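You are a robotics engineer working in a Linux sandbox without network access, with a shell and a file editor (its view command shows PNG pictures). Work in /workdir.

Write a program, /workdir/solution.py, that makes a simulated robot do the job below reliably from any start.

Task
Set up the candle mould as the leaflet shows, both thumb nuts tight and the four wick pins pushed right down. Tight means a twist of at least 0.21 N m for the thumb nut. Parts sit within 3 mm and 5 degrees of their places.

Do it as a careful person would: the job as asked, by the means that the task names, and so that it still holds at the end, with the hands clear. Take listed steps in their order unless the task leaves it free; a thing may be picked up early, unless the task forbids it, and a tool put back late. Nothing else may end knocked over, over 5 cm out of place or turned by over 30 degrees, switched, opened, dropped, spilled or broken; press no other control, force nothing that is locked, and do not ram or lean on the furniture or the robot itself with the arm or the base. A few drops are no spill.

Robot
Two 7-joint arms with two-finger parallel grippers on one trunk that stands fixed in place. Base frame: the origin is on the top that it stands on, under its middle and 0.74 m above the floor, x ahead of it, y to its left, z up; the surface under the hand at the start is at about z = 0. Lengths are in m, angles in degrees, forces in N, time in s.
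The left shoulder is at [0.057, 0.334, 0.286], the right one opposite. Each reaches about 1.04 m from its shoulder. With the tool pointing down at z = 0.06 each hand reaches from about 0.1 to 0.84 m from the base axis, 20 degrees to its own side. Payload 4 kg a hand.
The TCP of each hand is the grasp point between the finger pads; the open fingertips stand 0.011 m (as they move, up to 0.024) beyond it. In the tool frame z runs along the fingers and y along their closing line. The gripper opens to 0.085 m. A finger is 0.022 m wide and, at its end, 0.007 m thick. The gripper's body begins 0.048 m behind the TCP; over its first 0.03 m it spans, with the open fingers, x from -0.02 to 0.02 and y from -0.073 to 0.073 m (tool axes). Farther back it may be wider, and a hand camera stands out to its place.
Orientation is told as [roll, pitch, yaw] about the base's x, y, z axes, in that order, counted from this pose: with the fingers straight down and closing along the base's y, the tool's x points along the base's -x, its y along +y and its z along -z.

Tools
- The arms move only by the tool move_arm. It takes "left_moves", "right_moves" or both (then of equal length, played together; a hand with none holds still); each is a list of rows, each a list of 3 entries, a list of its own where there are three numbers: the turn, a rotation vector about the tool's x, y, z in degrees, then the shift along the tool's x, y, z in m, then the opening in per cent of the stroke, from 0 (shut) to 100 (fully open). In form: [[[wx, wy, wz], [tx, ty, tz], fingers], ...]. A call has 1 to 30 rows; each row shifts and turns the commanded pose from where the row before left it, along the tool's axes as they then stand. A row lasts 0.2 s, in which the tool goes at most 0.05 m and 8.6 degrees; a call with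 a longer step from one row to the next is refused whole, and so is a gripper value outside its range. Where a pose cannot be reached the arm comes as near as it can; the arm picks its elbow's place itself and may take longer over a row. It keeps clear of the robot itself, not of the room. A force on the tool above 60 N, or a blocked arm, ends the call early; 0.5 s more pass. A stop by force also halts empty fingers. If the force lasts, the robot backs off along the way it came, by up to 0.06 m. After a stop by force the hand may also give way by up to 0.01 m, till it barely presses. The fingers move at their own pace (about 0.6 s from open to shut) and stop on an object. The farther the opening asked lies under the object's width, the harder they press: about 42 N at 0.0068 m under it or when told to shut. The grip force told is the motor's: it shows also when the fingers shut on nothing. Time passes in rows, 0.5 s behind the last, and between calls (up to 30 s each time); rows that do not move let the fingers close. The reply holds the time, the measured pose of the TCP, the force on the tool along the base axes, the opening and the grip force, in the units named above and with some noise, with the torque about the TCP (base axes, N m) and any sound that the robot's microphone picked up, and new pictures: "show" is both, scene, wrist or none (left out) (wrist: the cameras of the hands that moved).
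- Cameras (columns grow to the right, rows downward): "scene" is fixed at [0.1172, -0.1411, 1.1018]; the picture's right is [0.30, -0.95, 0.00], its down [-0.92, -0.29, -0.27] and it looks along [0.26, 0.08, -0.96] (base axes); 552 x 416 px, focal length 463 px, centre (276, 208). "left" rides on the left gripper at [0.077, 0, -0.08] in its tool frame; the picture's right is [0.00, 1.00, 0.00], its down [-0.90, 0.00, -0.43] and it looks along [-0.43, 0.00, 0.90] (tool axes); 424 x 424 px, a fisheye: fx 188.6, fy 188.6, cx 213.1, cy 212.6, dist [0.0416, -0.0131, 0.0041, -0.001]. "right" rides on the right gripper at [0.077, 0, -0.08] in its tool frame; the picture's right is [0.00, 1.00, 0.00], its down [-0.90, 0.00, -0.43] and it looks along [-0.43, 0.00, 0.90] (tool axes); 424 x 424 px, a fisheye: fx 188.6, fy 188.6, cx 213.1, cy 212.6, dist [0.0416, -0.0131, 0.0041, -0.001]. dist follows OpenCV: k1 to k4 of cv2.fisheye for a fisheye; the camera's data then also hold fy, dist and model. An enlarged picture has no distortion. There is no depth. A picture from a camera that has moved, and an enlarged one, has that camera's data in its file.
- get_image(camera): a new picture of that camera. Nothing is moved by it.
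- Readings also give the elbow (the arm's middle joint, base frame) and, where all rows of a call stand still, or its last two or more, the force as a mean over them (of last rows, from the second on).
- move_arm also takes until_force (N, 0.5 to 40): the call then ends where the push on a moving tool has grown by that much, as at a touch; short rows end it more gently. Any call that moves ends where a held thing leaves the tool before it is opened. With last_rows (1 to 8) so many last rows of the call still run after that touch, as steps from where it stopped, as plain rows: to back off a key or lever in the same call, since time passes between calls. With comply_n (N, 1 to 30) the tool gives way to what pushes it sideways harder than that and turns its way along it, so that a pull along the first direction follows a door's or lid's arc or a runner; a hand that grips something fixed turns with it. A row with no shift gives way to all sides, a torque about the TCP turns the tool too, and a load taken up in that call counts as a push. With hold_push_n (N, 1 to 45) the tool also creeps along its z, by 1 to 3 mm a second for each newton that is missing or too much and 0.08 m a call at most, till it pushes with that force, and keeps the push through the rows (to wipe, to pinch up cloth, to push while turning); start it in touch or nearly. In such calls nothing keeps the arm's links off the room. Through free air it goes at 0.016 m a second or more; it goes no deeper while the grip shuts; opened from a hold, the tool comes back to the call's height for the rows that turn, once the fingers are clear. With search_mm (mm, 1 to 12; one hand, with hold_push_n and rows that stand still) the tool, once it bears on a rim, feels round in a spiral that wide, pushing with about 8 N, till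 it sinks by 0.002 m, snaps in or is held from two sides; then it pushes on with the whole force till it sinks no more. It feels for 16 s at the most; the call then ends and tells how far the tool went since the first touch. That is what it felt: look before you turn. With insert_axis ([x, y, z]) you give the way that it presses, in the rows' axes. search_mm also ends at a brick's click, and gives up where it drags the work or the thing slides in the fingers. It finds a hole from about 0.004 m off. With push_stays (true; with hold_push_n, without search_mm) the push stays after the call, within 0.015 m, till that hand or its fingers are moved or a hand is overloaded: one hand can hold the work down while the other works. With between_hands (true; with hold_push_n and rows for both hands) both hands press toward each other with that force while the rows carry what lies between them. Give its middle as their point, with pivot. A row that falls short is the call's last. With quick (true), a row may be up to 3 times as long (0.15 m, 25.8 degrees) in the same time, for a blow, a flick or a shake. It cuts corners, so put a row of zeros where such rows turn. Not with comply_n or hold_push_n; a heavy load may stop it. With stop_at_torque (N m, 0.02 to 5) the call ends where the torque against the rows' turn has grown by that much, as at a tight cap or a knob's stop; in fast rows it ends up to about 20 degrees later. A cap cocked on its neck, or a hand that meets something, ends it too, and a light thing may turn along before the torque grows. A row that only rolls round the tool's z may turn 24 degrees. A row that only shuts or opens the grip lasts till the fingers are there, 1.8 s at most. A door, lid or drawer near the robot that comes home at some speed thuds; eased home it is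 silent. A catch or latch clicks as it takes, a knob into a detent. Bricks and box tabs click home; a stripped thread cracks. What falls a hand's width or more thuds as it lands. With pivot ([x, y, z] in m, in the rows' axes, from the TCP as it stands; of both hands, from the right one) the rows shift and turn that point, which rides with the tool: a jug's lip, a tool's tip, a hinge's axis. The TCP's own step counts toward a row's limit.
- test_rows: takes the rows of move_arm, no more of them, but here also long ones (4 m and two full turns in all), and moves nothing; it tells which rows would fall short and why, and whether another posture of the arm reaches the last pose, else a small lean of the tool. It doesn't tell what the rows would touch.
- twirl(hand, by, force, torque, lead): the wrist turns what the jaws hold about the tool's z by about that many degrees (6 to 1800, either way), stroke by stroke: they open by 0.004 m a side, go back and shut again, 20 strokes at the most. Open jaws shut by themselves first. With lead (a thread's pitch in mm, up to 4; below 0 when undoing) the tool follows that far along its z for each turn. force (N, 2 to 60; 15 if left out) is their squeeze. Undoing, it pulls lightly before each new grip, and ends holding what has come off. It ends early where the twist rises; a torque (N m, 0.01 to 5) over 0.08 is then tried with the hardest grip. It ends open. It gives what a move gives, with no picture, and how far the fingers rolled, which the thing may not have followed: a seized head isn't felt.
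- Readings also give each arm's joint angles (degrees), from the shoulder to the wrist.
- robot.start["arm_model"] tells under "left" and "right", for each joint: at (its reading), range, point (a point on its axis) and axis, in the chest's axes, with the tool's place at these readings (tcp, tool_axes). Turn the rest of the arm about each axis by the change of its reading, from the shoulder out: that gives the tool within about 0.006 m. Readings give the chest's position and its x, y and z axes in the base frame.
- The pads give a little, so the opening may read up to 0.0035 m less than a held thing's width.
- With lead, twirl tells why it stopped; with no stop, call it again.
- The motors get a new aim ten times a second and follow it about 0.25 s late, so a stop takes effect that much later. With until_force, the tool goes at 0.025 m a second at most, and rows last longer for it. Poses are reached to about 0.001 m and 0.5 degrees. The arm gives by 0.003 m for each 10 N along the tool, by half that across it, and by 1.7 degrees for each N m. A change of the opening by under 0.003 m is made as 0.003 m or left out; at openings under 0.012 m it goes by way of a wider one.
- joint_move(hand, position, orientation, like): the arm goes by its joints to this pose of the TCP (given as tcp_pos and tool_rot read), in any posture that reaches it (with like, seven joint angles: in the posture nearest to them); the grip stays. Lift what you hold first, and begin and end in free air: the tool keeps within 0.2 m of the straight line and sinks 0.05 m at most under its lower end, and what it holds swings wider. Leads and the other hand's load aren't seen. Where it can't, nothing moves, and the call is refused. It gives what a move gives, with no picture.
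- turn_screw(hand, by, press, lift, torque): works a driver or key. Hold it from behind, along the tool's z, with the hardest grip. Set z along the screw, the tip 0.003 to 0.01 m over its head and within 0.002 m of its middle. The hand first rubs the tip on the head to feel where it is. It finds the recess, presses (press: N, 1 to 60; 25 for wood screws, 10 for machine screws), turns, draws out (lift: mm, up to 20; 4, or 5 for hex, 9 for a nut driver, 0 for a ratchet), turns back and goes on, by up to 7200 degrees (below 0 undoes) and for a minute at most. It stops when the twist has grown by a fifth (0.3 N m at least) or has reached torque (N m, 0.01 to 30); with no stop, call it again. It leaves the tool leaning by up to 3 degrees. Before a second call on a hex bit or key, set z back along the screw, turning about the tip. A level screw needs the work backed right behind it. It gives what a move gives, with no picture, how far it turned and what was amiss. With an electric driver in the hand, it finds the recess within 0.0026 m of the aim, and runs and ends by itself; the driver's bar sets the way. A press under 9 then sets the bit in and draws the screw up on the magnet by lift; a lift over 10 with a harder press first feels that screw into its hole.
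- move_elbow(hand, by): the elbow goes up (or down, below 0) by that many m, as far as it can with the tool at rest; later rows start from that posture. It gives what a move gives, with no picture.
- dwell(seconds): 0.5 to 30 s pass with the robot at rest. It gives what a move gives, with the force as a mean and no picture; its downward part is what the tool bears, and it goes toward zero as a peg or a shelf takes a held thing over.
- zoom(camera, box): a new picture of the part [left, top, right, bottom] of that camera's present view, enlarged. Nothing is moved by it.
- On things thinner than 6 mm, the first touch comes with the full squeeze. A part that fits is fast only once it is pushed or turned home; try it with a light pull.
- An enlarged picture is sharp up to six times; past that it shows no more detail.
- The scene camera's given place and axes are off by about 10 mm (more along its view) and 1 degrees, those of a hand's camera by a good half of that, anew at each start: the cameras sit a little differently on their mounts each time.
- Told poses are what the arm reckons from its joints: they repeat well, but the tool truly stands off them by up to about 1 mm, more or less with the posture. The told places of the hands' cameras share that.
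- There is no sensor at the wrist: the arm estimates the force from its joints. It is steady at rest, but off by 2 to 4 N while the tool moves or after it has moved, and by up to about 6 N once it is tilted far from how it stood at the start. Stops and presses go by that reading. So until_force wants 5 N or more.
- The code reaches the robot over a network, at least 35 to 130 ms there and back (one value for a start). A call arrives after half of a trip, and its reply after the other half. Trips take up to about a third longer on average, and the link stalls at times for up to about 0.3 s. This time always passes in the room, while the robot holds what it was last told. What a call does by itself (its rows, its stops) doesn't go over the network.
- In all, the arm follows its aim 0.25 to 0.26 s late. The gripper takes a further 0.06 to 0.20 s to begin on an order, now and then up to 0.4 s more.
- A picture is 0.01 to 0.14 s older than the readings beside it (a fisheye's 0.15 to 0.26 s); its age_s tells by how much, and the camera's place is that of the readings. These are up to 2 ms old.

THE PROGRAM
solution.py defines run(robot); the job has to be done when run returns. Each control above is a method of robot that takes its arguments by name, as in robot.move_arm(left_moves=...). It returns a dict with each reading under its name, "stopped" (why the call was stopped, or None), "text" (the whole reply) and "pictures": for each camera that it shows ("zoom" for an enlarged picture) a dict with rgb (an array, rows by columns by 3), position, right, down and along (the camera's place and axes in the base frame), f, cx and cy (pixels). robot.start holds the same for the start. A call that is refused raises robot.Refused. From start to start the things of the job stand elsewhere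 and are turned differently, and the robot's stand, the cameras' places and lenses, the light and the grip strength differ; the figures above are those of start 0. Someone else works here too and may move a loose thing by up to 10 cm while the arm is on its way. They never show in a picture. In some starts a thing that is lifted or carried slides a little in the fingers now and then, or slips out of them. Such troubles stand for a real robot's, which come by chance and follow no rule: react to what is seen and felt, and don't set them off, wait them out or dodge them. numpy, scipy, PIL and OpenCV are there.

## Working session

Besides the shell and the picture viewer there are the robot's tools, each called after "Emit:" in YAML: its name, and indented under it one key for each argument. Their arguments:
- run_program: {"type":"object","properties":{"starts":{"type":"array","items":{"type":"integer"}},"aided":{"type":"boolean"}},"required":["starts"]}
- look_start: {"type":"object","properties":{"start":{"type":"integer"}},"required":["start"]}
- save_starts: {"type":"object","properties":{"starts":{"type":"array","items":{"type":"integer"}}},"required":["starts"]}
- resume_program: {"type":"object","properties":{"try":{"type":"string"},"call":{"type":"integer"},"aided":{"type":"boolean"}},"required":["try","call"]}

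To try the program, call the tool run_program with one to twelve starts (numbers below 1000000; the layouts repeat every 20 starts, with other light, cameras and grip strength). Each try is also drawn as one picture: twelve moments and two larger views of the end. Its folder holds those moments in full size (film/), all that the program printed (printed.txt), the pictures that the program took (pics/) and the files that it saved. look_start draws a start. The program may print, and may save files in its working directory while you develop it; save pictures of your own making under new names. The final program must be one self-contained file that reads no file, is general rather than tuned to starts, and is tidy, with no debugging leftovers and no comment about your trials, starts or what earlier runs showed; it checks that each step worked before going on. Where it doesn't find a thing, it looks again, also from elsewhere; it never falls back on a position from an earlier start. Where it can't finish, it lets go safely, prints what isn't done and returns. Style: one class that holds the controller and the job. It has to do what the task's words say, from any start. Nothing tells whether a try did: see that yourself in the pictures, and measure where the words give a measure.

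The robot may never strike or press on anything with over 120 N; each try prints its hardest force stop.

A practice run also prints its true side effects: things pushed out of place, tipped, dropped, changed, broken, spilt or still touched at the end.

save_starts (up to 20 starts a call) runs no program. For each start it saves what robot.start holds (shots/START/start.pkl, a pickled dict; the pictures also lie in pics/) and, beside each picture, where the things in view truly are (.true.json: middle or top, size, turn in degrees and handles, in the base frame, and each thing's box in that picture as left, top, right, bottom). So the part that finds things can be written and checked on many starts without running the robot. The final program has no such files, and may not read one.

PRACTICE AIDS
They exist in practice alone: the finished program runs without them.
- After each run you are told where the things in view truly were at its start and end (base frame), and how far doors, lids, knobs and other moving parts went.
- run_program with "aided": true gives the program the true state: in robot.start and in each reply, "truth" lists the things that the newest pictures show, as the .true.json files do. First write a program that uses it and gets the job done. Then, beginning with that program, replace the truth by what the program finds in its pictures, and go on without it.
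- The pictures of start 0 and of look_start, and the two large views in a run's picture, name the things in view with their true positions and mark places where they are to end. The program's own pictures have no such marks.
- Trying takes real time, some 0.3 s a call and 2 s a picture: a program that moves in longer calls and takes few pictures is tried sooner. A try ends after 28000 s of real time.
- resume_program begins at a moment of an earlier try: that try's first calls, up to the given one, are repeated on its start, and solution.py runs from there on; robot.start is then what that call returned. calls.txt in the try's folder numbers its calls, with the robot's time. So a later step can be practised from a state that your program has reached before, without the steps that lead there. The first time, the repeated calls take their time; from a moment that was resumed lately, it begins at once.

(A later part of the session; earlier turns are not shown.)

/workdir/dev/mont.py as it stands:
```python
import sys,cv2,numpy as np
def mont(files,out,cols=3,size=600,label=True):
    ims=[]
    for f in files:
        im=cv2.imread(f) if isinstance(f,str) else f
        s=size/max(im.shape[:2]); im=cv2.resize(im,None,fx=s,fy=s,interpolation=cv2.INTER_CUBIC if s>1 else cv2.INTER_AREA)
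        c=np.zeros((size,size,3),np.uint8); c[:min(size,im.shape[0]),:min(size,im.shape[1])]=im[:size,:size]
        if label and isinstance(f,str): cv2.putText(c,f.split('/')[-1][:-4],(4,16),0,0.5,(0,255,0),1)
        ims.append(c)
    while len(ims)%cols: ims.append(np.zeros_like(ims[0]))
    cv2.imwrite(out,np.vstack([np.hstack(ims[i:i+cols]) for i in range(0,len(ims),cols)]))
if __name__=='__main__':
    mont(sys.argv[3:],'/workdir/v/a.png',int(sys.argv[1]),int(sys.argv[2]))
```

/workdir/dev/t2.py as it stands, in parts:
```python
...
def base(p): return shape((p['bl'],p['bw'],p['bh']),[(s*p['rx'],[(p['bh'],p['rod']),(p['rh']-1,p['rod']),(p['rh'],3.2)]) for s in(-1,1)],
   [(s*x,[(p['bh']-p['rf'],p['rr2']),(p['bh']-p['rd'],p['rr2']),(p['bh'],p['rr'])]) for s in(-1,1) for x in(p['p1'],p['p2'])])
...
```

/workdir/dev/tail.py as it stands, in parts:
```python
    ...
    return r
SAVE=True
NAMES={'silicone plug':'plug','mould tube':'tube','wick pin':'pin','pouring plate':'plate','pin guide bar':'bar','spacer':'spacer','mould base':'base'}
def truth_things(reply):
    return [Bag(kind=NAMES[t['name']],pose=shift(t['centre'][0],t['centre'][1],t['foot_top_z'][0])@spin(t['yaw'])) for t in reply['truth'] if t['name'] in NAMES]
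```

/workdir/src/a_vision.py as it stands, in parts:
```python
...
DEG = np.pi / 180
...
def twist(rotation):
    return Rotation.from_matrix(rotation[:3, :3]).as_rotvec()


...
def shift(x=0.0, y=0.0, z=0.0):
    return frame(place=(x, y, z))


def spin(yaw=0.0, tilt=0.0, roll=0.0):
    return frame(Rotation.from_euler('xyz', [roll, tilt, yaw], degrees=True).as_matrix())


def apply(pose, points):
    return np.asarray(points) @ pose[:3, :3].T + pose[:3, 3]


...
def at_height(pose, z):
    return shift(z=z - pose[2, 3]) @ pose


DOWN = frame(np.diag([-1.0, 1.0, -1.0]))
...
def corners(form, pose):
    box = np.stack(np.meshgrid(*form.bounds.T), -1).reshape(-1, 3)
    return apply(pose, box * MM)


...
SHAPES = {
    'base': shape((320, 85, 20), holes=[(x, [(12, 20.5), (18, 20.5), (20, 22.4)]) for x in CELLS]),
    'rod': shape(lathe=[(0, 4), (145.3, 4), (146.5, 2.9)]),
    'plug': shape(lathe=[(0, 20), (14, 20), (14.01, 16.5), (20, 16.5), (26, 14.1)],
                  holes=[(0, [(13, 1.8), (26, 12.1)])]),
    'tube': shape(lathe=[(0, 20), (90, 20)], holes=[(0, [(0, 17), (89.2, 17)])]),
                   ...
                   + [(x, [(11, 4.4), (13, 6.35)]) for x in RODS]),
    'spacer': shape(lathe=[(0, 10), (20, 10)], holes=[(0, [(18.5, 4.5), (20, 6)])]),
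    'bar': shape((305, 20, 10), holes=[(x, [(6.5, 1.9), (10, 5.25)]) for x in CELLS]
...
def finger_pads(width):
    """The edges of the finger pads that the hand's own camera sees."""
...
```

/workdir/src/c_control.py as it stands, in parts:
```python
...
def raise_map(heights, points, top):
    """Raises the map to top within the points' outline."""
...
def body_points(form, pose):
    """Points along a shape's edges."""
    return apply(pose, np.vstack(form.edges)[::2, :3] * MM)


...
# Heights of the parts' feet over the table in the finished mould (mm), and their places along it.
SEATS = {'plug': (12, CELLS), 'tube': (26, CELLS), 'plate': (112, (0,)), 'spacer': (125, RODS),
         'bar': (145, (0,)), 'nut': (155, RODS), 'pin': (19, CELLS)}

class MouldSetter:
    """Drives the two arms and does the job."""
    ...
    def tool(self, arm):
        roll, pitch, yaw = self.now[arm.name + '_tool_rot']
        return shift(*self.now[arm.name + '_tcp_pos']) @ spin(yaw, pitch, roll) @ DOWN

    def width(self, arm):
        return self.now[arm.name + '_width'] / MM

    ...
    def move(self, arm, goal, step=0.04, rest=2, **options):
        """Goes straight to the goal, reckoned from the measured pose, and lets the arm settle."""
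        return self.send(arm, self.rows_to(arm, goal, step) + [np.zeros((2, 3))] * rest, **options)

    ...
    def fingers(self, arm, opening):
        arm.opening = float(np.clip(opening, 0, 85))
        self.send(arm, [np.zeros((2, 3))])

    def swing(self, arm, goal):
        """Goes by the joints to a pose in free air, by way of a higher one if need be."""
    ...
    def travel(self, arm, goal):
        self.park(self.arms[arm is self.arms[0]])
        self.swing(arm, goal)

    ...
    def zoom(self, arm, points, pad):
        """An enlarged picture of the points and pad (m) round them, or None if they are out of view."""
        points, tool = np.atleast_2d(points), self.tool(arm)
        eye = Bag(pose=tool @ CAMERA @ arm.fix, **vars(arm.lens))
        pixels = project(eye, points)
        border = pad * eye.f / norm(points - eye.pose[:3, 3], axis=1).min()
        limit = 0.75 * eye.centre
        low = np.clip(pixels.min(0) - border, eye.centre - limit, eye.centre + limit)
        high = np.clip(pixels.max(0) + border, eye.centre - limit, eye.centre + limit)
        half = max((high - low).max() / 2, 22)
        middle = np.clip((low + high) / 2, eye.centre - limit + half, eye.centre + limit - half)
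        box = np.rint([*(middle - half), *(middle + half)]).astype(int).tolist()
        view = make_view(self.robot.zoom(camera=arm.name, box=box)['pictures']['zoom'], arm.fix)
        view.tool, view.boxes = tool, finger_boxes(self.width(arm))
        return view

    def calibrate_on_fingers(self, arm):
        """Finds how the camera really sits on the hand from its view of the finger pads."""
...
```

View /workdir/runs/009_start14/film.png

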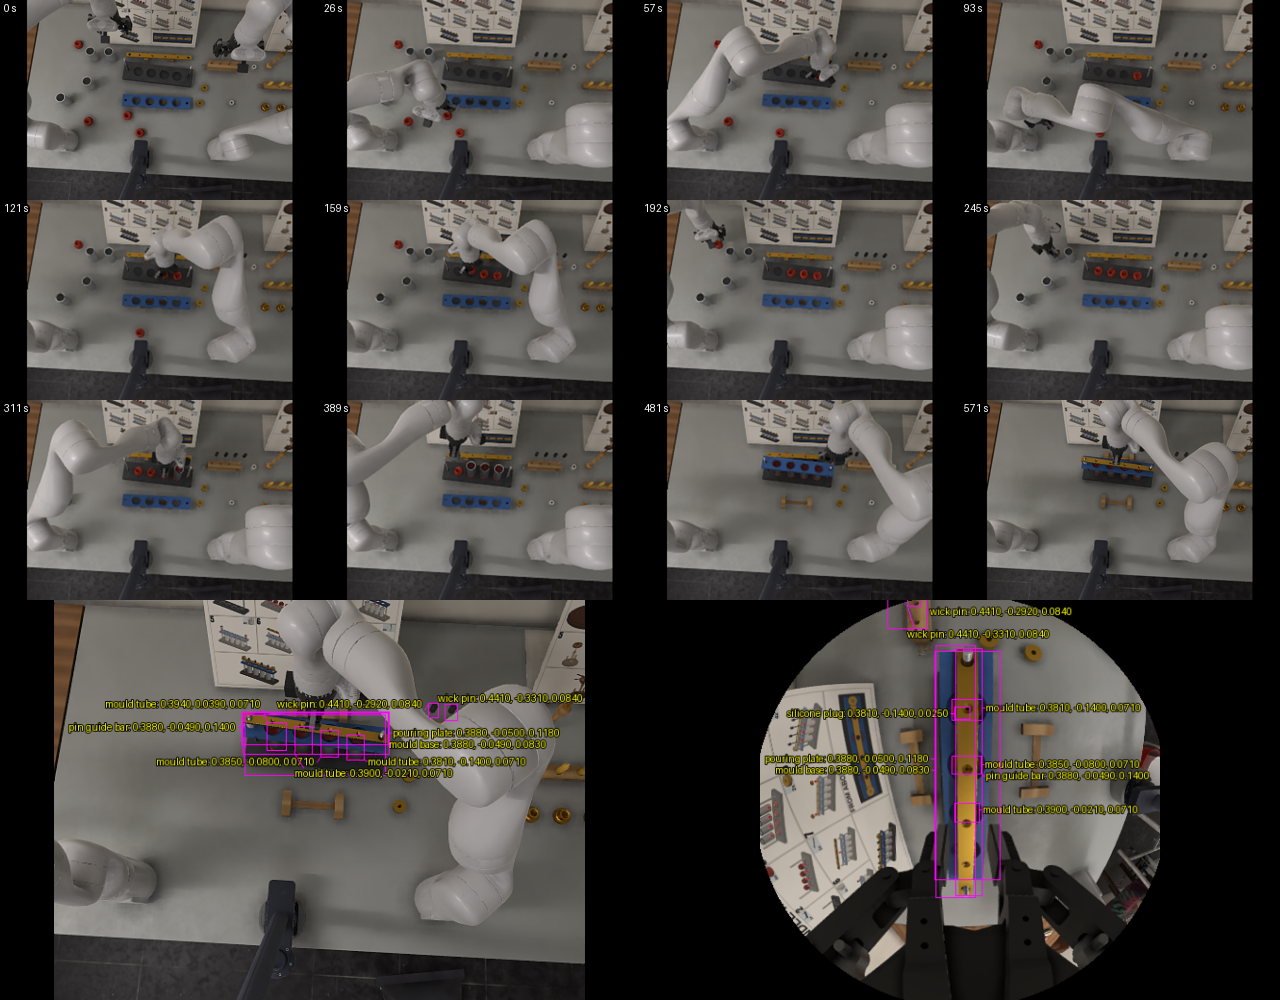

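```bash
cd /workdir; f=runs/009_start14/printed.txt; grep -v "^      #" $f | cut -c1-100 | grep -v "^plan" | sed -n '10,100p' | sed 's/  */ /g' | paste - - - | cut -c1-230; sed -n '218,285p' $f | cut -c1-175 | sed 's/  */ /g'
```

```text
 DOWN [ 0.47 -0.5 -1.01]	 held plug [ 0.03 -0.09 -0.56] [-0. 0.02 -0. ] 0.65 199	 DOWN [ 0.5 -0.58 -0.45]
 right 0 2.3 1.6	 look plug [ 1.41 -1.77 -0.21] 0.76 275	 look plug [-0.62 -0.18 -0.27] 0.66 221
 held plug [ 2.22 0.29 -4.78] [0.02 1.56 0. ] 0.16 49	 base [ 3.8991e+02 -5.0680e+01 -1.5000e-01] [-0.000e+00 1.000e-02 8.594e+01] 0.83 398	 miss [ 0.04 -0.33 18.29]
 miss [-1.000e-02 -3.600e-01 1.179e+01]	 DOWN [-0.37 -0.31 11.6 ]	 held plug [-2.09 0.85 2.76] [-0.02 -0.46 0.06] 0.25 76
 DOWN [-0.95 -2.74 8.88]	 right 0 0.8 0.1	 look plug [ 2.55 -1.31 -0.28] 0.76 275
 look plug [-0.52 -0.58 -0.13] 0.64 212	 held plug [-1.66 0.42 -0.32] [-0.26 -0.37 -0. ] 0.21 67	 base [ 3.8988e+02 -5.0650e+01 -2.5000e-01] [-1.000e-02 2.000e-02 8.592e+01] 0.73 262
 miss [ 0.02 -0.45 17.76]	 miss [1.000e-02 8.500e-01 1.126e+01]	 DOWN [ 0.01 -0.05 5.36]
 held plug [ 3.32 0.64 -4.53] [-0.06 -0.69 -0.04] 0.3 92	 DOWN [2.26 2. 9.94]	 left 0 1.2 13.6
 look plug [ 0.22 0.67 -0.33] 0.7 249	 look plug [ 0.26 0.19 -0.27] 0.64 216	 held plug [-0.19 0.57 0.3 ] [-0.26 -1.03 -0. ] 0.76 233
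 base [386.62 -49.08 -0.7 ] [-0.000e+00 1.000e-02 8.592e+01] 0.71 330	 miss [ 0.37 -0.08 18.11]	 miss [-0.19 -0.42 11.11]
 DOWN [-0.04 -0.07 -0.29]	 held plug [ 0.38 -0.08 -0.31] [ 0.07 -0.49 0. ] 0.63 198	 DOWN [ 0.14 -0.11 0.03]
 left 0 0.3 0.3	 look tube [-0.87 0.03 -0.53] 0.94 234	 look tube [-0.22 -0.24 -0.45] 0.98 241
 held tube [0.05 0.45 0.11] [0.18 0.03 0. ] 0.95 201	 base [387.29 -49.22 -0.59] [ 5.000e-02 -9.000e-02 8.589e+01] 0.71 336	 miss [-0.15 -0.52 21.84]
 miss [-0.18 0.73 14.64]	 DOWN [-0.09 -0.71 0.04]	 held tube [ 2.71 0.48 -1.91] [-0.15 1.11 0.01] 0.57 121
 DOWN [-1.05 -4.77 1.98]	 left 0 0.4 0.1	 look tube [-0.16 0.61 -0.8 ] 0.89 226
 look tube [ 0.33 0.05 -0.34] 0.94 240	 held tube [ 0.43 0.31 -0.66] [-0.12 0.03 0. ] 0.94 179	 base [387.4 -49.82 -0.7 ] [ 5.000e-02 -1.100e-01 8.571e+01] 0.6 314
 miss [ 0.19 0.39 22.07]	 miss [-0.85 0.1 15.08]	 DOWN [-0.12 -0.26 0.17]
 held tube [-0.22 0.2 0.18] [ 0.03 -0.12 0. ] 0.67 139	 DOWN [-0.25 0.12 -0.01]	 left 0 0.2 0.1
 look tube [-0.54 1.06 -0.82] 0.95 245	 look tube [-0.18 -0.25 0.02] 0.98 248	 held tube [ 0.04 0.47 -0.09] [ 0.24 0.1 -0. ] 0.93 180
 base [387.15 -49.79 -1.03] [ 5.00e-02 -1.50e-01 8.58e+01] 0.62 383	 miss [1.000e-02 4.000e-02 2.154e+01]	 miss [-0.64 0.75 15.55]
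 DOWN [-0.03 0.1 0.05]	 held tube [-0.08 0.07 0.01] [-0.04 -0.15 -0. ] 0.71 139	 DOWN [-0.13 0.38 0.04]
 left -10 2.4 0.1	 look tube [-1.36 0.62 -0.62] 0.9 221	 look tube [-0.15 -0.31 -0.09] 0.96 250
 held tube [ 0.66 0.49 -0.38] [ 0.27 -0.03 -0.07] 0.88 180	 base [386.91 -49.56 -0.69] [ 8.000e-02 -1.700e-01 8.572e+01] 0.63 480	 miss [ 0.54 -0.32 22.4 ]
 miss [1.000e-02 2.300e-01 1.483e+01]	 DOWN [ 0.1 -0.12 -0.21]	 held tube [-0.08 0.12 0.21] [-0.02 0.01 -0. ] 0.56 115
 DOWN [-0.03 -0.02 -0.4 ]	 left 0 0.2 1.1	 look plate [-0.21 0.75 -1.08] 0.95 464
 look plate [-0.79 -0.34 0.18] 0.9 350	 base [ 3.8712e+02 -4.9340e+01 -3.2000e-01] [ 7.000e-02 -1.900e-01 8.607e+01] 0.72 235	 held plate [-0.13 0.44 -0.41] [-0.07 -0.14 0.3 ] 0.74 340
 miss [ 0.21 -0.47 64.92]	 miss [ 0.21 -0.69 57.62]	 DOWN [ 0.31 0.46 -1.18]
 held plate [0.34 0.08 0.23] [ 0.08 0.39 -0.1 ] 0.86 398	 DOWN [ 0.21 0.06 -1.41]	 right 0 1.6 3.9
 look spacer [-0.02 -2.61 -0.05] 0.72 113	 look spacer [-0.37 0.26 -0.29] 0.63 114	 held spacer [-1.36 -0.02 -0.67] [ 0.03 -1.6 0. ] 0.21 8
 base [390.16 -51.55 -1.23] [ 7.000e-02 -2.100e-01 8.603e+01] 0.84 811	 miss [ 0.62 0.88 51.25]	 miss [-0.48 -0.52 44.55]
 DOWN [-0.04 -0.35 18.95]		
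plan plate 18 20 36
plan plate 18 20 36
 left 0 0.2 1.1
 #193 t408/575 move_ l [0.3943, 0.0355, 0.2239] [0.4, -10.0, 85.9] F[1.1, 0.6, 1.3] w68.0 g0.1 
 #194 t410/576 joint l [0.2545, -0.0501, 0.2247] [0.1, 0.1, 89.8] F[1.7, 0.7, 0.3] w68.0 g0.0 
 look plate [-0.21 0.75 -1.08] 0.95 464
 #197 t419/583 move_ l {'until_force': 10} [0.2556, -0.0487, 0.0586] [-0.1, -0.1, 90.1] F[0.4, -0.4, 0.6] w68.0 g0.1 
 look plate [-0.79 -0.34 0.18] 0.9 350
 #199 t421/586 move_ l {'until_force': 9} [0.2534, -0.0497, 0.0342] [-0.1, -0.1, 90.1] F[2.0, 0.4, 2.1] w68.0 g0.1 
 #200 t423/588 move_ l [0.2535, -0.0499, 0.0344] [-0.6, 0.0, 90.1] F[1.5, 0.0, 1.5] w54.0 g34.7 
 #201 t425/591 move_ l [0.2539, -0.0492, 0.2268] [-0.5, -0.2, 90.1] F[1.2, 0.8, -3.4] w54.0 g34.6 
 #202 t427/594 joint l [0.3328, 0.0298, 0.318] [0.0, 0.0, 85.9] F[0.5, -0.4, -2.6] w54.0 g34.7 
 base [ 3.8712e+02 -4.9340e+01 -3.2000e-01] [ 7.000e-02 -1.900e-01 8.607e+01] 0.72 235
 #207 t430/601 move_ l [0.3867, -0.0501, 0.2192] [0.0, -0.1, 85.9] F[0.7, 0.5, -3.7] w54.0 g34.9 
 held plate [-0.13 0.44 -0.41] [-0.07 -0.14 0.3 ] 0.74 340
 #209 t433/605 move_ l {'until_force': 9} [0.3874, -0.0507, 0.1995] [-0.5, -0.2, 86.4] F[0.1, 0.6, -2.2] w54.0 g34.8 
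 miss [ 0.21 -0.47 64.92]
 #210 t434/607 move_ l {'until_force': 9} [0.3876, -0.0509, 0.1922] [0.0, -0.1, 86.4] F[0.2, 0.1, -2.9] w54.0 g34.7 
 miss [ 0.21 -0.69 57.62]
 #211 t439/629 move_ l {'until_force': 7} [0.3876, -0.0499, 0.1334] [-0.2, -0.5, 86.1] F[1.8, -0.6, -1.6] w54.0 g34.6 stopped in row 22 (left hand): the force on the tool
 DOWN [ 0.31 0.46 -1.18]
 held plate [0.34 0.08 0.23] [ 0.08 0.39 -0.1 ] 0.86 398
 DOWN [ 0.21 0.06 -1.41]
 #213 t441/636 move_ l [0.3869, -0.0508, 0.1336] [-0.3, 0.0, 86.1] F[1.1, -0.8, 2.0] w61.6 g0.1 
 #214 t442/637 move_ l [0.3872, -0.0502, 0.1733] [-0.3, 0.0, 86.1] F[1.0, 0.3, 0.7] w61.6 g0.1 
 #215 t443/638 move_ l [0.3872, -0.0512, 0.2255] [-0.3, 0.0, 86.1] F[1.0, 0.5, 0.3] w61.6 g0.1 
plan spacer 66 208 1470
plan spacer 66 208 1470
 right 0 1.6 3.9
 #216 t450/649 move_ r [0.065, -0.5884, 0.4198] [0.1, 0.1, 179.9] F[3.5, -0.2, 0.4] w34.0 g0.0 
 #217 t457/654 joint l [0.06, 0.595, 0.4198] [0.2, 0.2, 179.8] F[0.9, 0.6, 0.3] w61.6 g0.0 
 #219 t465/660 joint r [0.4469, -0.4948, 0.2246] [-0.1, -0.1, 124.2] F[0.9, -2.9, 0.8] w34.0 g0.1 
 look spacer [-0.02 -2.61 -0.05] 0.72 113
 #222 t474/669 move_ r {'until_force': 10} [0.4467, -0.4981, 0.0587] [0.1, 0.1, 123.8] F[1.6, -0.8, 2.8] w34.0 g0.1 
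 look spacer [-0.37 0.26 -0.29] 0.63 114
 #224 t476/672 move_ r {'until_force': 9} [0.4479, -0.4993, 0.048] [0.3, 0.8, 123.6] F[2.5, 1.2, 1.5] w34.0 g0.0 stopped in row 5 (right hand): the force on the tool chan
 #225 t477/674 move_ r [0.4472, -0.4978, 0.0484] [0.0, 0.4, 124.1] F[0.6, 0.2, 2.0] w0.0 g28.4 
 #226 t478/676 move_ r [0.4472, -0.499, 0.2298] [-0.2, 0.3, 124.0] F[2.2, -0.6, -0.2] w0.0 g28.2 
 #227 t481/682 joint r [0.3769, -0.1866, 0.23] [-0.3, -0.1, -168.7] F[2.0, -1.7, 0.3] w0.0 g27.8 
 held spacer [-1.36 -0.02 -0.67] [ 0.03 -1.6 0. ] 0.21 8
 #230 t484/686 move_ r {'until_force': 10} [0.3796, -0.1877, 0.2438] [0.1, 1.6, -168.9] F[1.1, 0.8, -1.9] w0.0 g28.5 
 base [390.16 -51.55 -1.23] [ 7.000e-02 -2.100e-01 8.603e+01] 0.84 811
 #233 t487/690 move_ r {'until_force': 9} [0.3831, -0.1882, 0.2227] [-0.4, 1.7, -168.9] F[0.4, -1.3, 1.1] w0.0 g28.3 
 miss [ 0.62 0.88 51.25]
 #234 t488/691 move_ r {'until_force': 9} [0.382, -0.1896, 0.216] [-0.4, 1.7, -168.9] F[0.2, -1.2, 1.1] w0.0 g28.0 
 miss [-0.48 -0.52 44.55]
 #235 t491/697 move_ r {'until_force': 7} [0.3824, -0.1892, 0.1904] [-0.1, 1.7, -169.3] F[1.0, -2.2, 1.4] w0.0 g28.1 stopped in row 11 (right hand): the force on the tool
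 DOWN [-0.04 -0.35 18.95]
 held spacer [ 1.28 -0.27 2.2 ] [0.31 2.62 0.02] 0.26 17
 DOWN [ 2.82 0.67 16.72]
 #237 t492/704 move_ r [0.3823, -0.1892, 0.1903] [-0.1, 1.7, -169.3] F[1.1, -0.7, 0.9] w27.9 g0.1 
 #238 t494/705 move_ r [0.3816, -0.1893, 0.2307] [-0.1, 1.8, -169.3] F[0.4, -0.5, -1.8] w27.9 g0.1 
plan spacer 21 222 469
plan spacer 21 222 469
 right -10 2.3 2.9
 #239 t500/714 move_ r [0.3816, -0.1893, 0.2305] [-0.1, 1.8, -169.3] F[0.3, -0.3, -1.8] w34.0 g0.0 
 #240 t502/715 joint r [0.254, -0.3864, 0.2252] [0.0, -10.0, 165.1] F[0.9, 0.6, -0.2] w34.0 g0.1 
 look spacer [21.08 -6.4 -0.14] 0.69 106
 #243 t511/722 move_ r {'until_force': 10} [0.2746, -0.3924, 0.0596] [0.0, -9.9, 164.9] F[0.6, -1.0, 1.1] w34.0 g0.0 
 look spacer [-0.53 -0.32 -0.11] 0.64 110
 #245 t514/724 move_ r {'until_force': 9} [0.2751, -0.3931, 0.0298] [0.0, -9.9, 164.9] F[1.5, -0.6, 0.9] w34.0 g0.1 
 #246 t514/725 move_ r [0.2752, -0.3931, 0.0299] [0.0, -9.9, 164.9] F[1.5, -0.8, 1.4] w19.2 g34.9 
 #247 t516/727 move_ r [0.275, -0.3937, 0.2304] [0.0, -9.9, 164.9] F[1.2, -0.6, -2.8] w19.2 g34.9 
 #248 t520/731 joint r [0.4036, 0.0856, 0.2297] [0.0, -9.8, 176.1] F[1.0, -1.8, 0.9] w19.2 g34.6 
 held spacer [-0.16 1.86 0.09] [-0.16 0.25 -0.15] 0.55 77
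 #251 t522/735 move_ r {'until_force': 10} [0.4049, 0.0859, 0.226] [-0.5, -10.3, 176.1] F[2.4, 0.2, -1.2] w19.2 g34.8 
 base [389.78 -51.89 -1.67] [ 4.000e-02 -1.900e-01 8.582e+01] 0.7 768
 #254 t525/739 move_ r {'until_force': 9} [0.4044, 0.0862, 0.2052] [0.0, -10.3, 175.6] F[1.3, 0.8, 2.6] w19.2 g34.6 
```

```bash
cd /workdir; ls runs/009_start14/*.pkl; ls runs/009_start14/pics | sed -n '1,4p'; tail -5 runs/009_start14/calls.txt; grep -n "^ *\(22[0-4]\|260\)" runs/009_start14/calls.txt | cut -c1-200; cd runs/009_start14; python ../../dev/mont.py 4 420 f0009_1.jpg f0010_1.jpg f0221_1.jpg f0223_1.jpg f0204_1.jpg f0205_1.jpg f0206_1.jpg f0208_1.jpg f0024_1.jpg f0026_1.jpg f0027_1.jpg f0250_1.jpg
```

```text
runs/009_start14/state104.pkl
runs/009_start14/state126.pkl
runs/009_start14/state148.pkl
runs/009_start14/state170.pkl
runs/009_start14/state192.pkl
runs/009_start14/state215.pkl
runs/009_start14/state238.pkl
runs/009_start14/state260.pkl
runs/009_start14/state283.pkl
runs/009_start14/state34.pkl
runs/009_start14/state58.pkl
runs/009_start14/state80.pkl
000_left.json
000_left.png
000_right.json
000_right.png
279 567.6 s move_arm
280 567.7 s zoom
281 569.3 s move_arm
282 570.7 s move_arm
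283 571.5 s move_arm
220:220 466.1 s dwell
221:221 466.1 s zoom
222:222 473.9 s move_arm
223:223 474.0 s zoom
224:224 475.7 s move_arm
260:260 534.0 s move_arm
```

View /workdir/v/a.png

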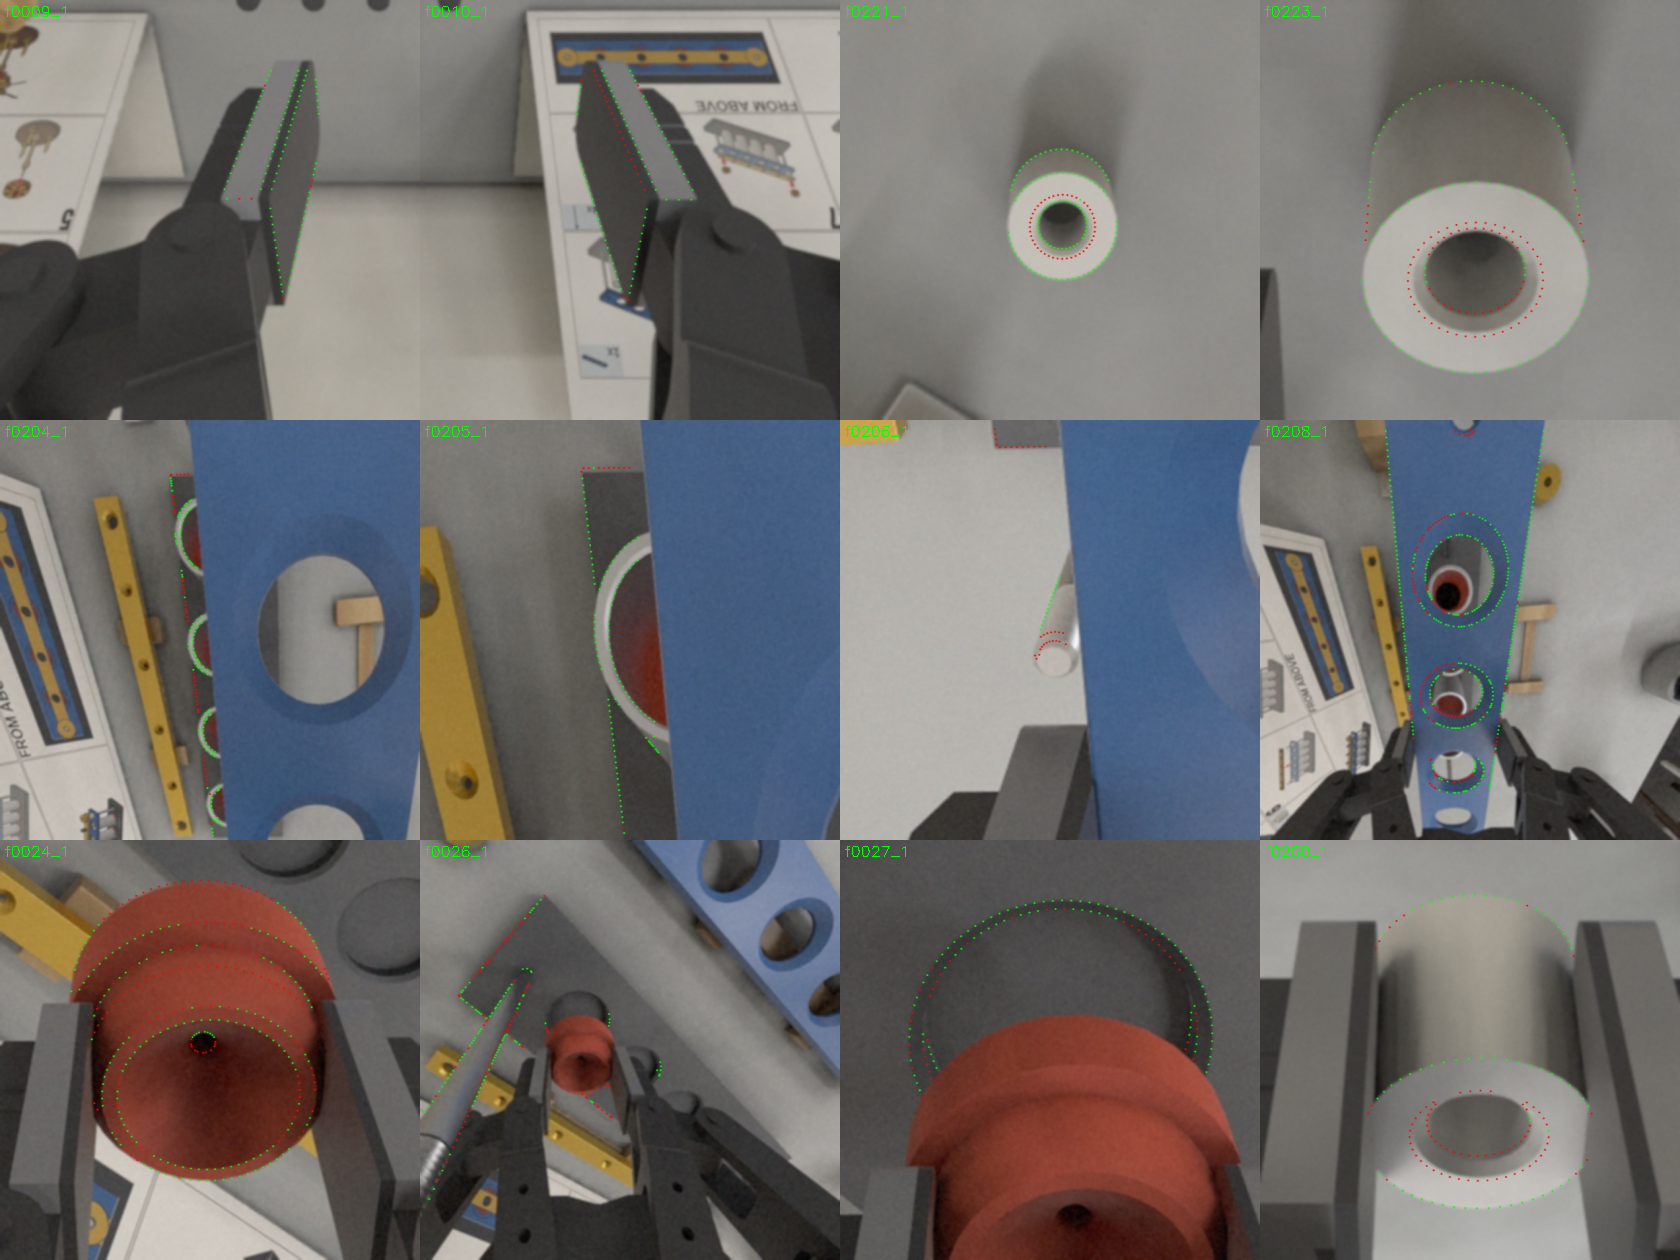

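```bash
cd /workdir
sed -i "s/'plate': (112, (0,)), 'spacer': (125, RODS)/'plate': (111, (0,)), 'spacer': (124, RODS)/; s/'bar': (145, (0,)), 'nut': (155, RODS), 'pin': (19, CELLS)/'bar': (144, (0,)), 'nut': (154, RODS), 'pin': (18, CELLS)/; s/limit = 0.75 \* eye.centre/limit = 0.9 * eye.centre/" src/c_control.py
sed -i "s/\[(18.5, 4.5), (20, 6)\]/[(19, 4.5), (20, 5.5)]/" src/a_vision.py
cat > dev/ex3.py <<'E'
def run(robot):
    s=MouldSetter(robot); data=[]
    T={t.kind:t.pose for t in truth_things(robot.start)}
    pins=[t.pose for t in truth_things(robot.start) if t.kind=='pin']
    zoom0=robot.zoom
    def grab(tag,arm,box):
        r=zoom0(camera=arm.name,box=box); pic=r['pictures']['zoom']
        data.append(dict(tag=tag,arm=arm.name,box=box,pic=pic,tool=s.tool(arm),width=s.width(arm)))
        return r
    class Spy:
        def __getattr__(self,k): return getattr(robot,k)
        def zoom(self,camera,box): return grab(tag,s.arms[camera=='right'],box)
    s.robot=Spy()
    def tiles(name,arm):
        for y0 in(25,135):
            for x0 in(20,142,264): grab(name,arm,[x0,y0,x0+140,y0+140])
        pic=robot.get_image(camera=arm.name)['pictures'][arm.name]
        data.append(dict(tag=name+'full',arm=arm.name,pic=pic,tool=s.tool(arm),width=s.width(arm)))
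    try:
        for arm in s.arms:
            s.move(arm,shift(.25,.19*arm.side,.42)@spin(0,-10)@DOWN,rest=0)
        for arm in s.arms:
            s.swing(arm,shift(.25,.19*arm.side,.42)@spin(0,-10)@DOWN)
        for arm in s.arms: tiles('near',arm)
        for arm in s.arms:
            tag='pads85'; tool=s.tool(arm); pts=body_points(finger_pads(85),np.eye(4))
            for side in(-1,1): s.zoom(arm,apply(tool,pts[pts[:,1]*side>0]),.011)
            tag='pads51'; s.calibrate_on_fingers(arm); s.fingers(arm,85)
        ahead=45 if abs(twist(T['bar'])[2]/DEG%180-90)>30 else 0
        s.ahead=ahead; W=at_height(shift(*T['bar'][:3,3]),0)@spin(ahead); s.base=T['base']
        for k in range(30): raise_map(s.fixtures,apply(W,np.array([[.055+k*.005,-.19,0],[.055+k*.005,.27,0],[.27,.27,0],[.27,-.19,0]])),.00925*(k+1))
        raise_map(s.fixtures,apply(W,np.array([[.26,-.6,0],[.26,.6,0],[.4,.6,0],[.4,-.6,0]])),2)
        for arm in s.arms[::-1]:
            s.swing(arm,W@shift(-.06,.40*arm.side,.42)@spin(45*arm.side)@DOWN); tiles('far',arm)
        for arm in s.arms:
            for yaw in(90,-90):
                try:
                    s.travel(arm,shift(*s.base[:2,3],.26)@spin(ahead+yaw*arm.side)@DOWN)
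                    tag='base'; s.zoom(arm,corners(SHAPES['base'],s.base),.01)
                except Exception as e: print('fail',e)
    except Exception: traceback.print_exc(file=__import__('sys').stdout)
    pickle.dump((data,{k:v for k,v in robot.start.items()}),open('survey.pkl','wb'))
E
sed -i 's/^SAVE=True/SAVE=False/' dev/tail.py; cat src/a_vision.py src/c_control.py dev/tail.py dev/ex3.py > solution.py; sed -i 's/^SAVE=False/SAVE=True/' dev/tail.py
```

```text
(no output)
```

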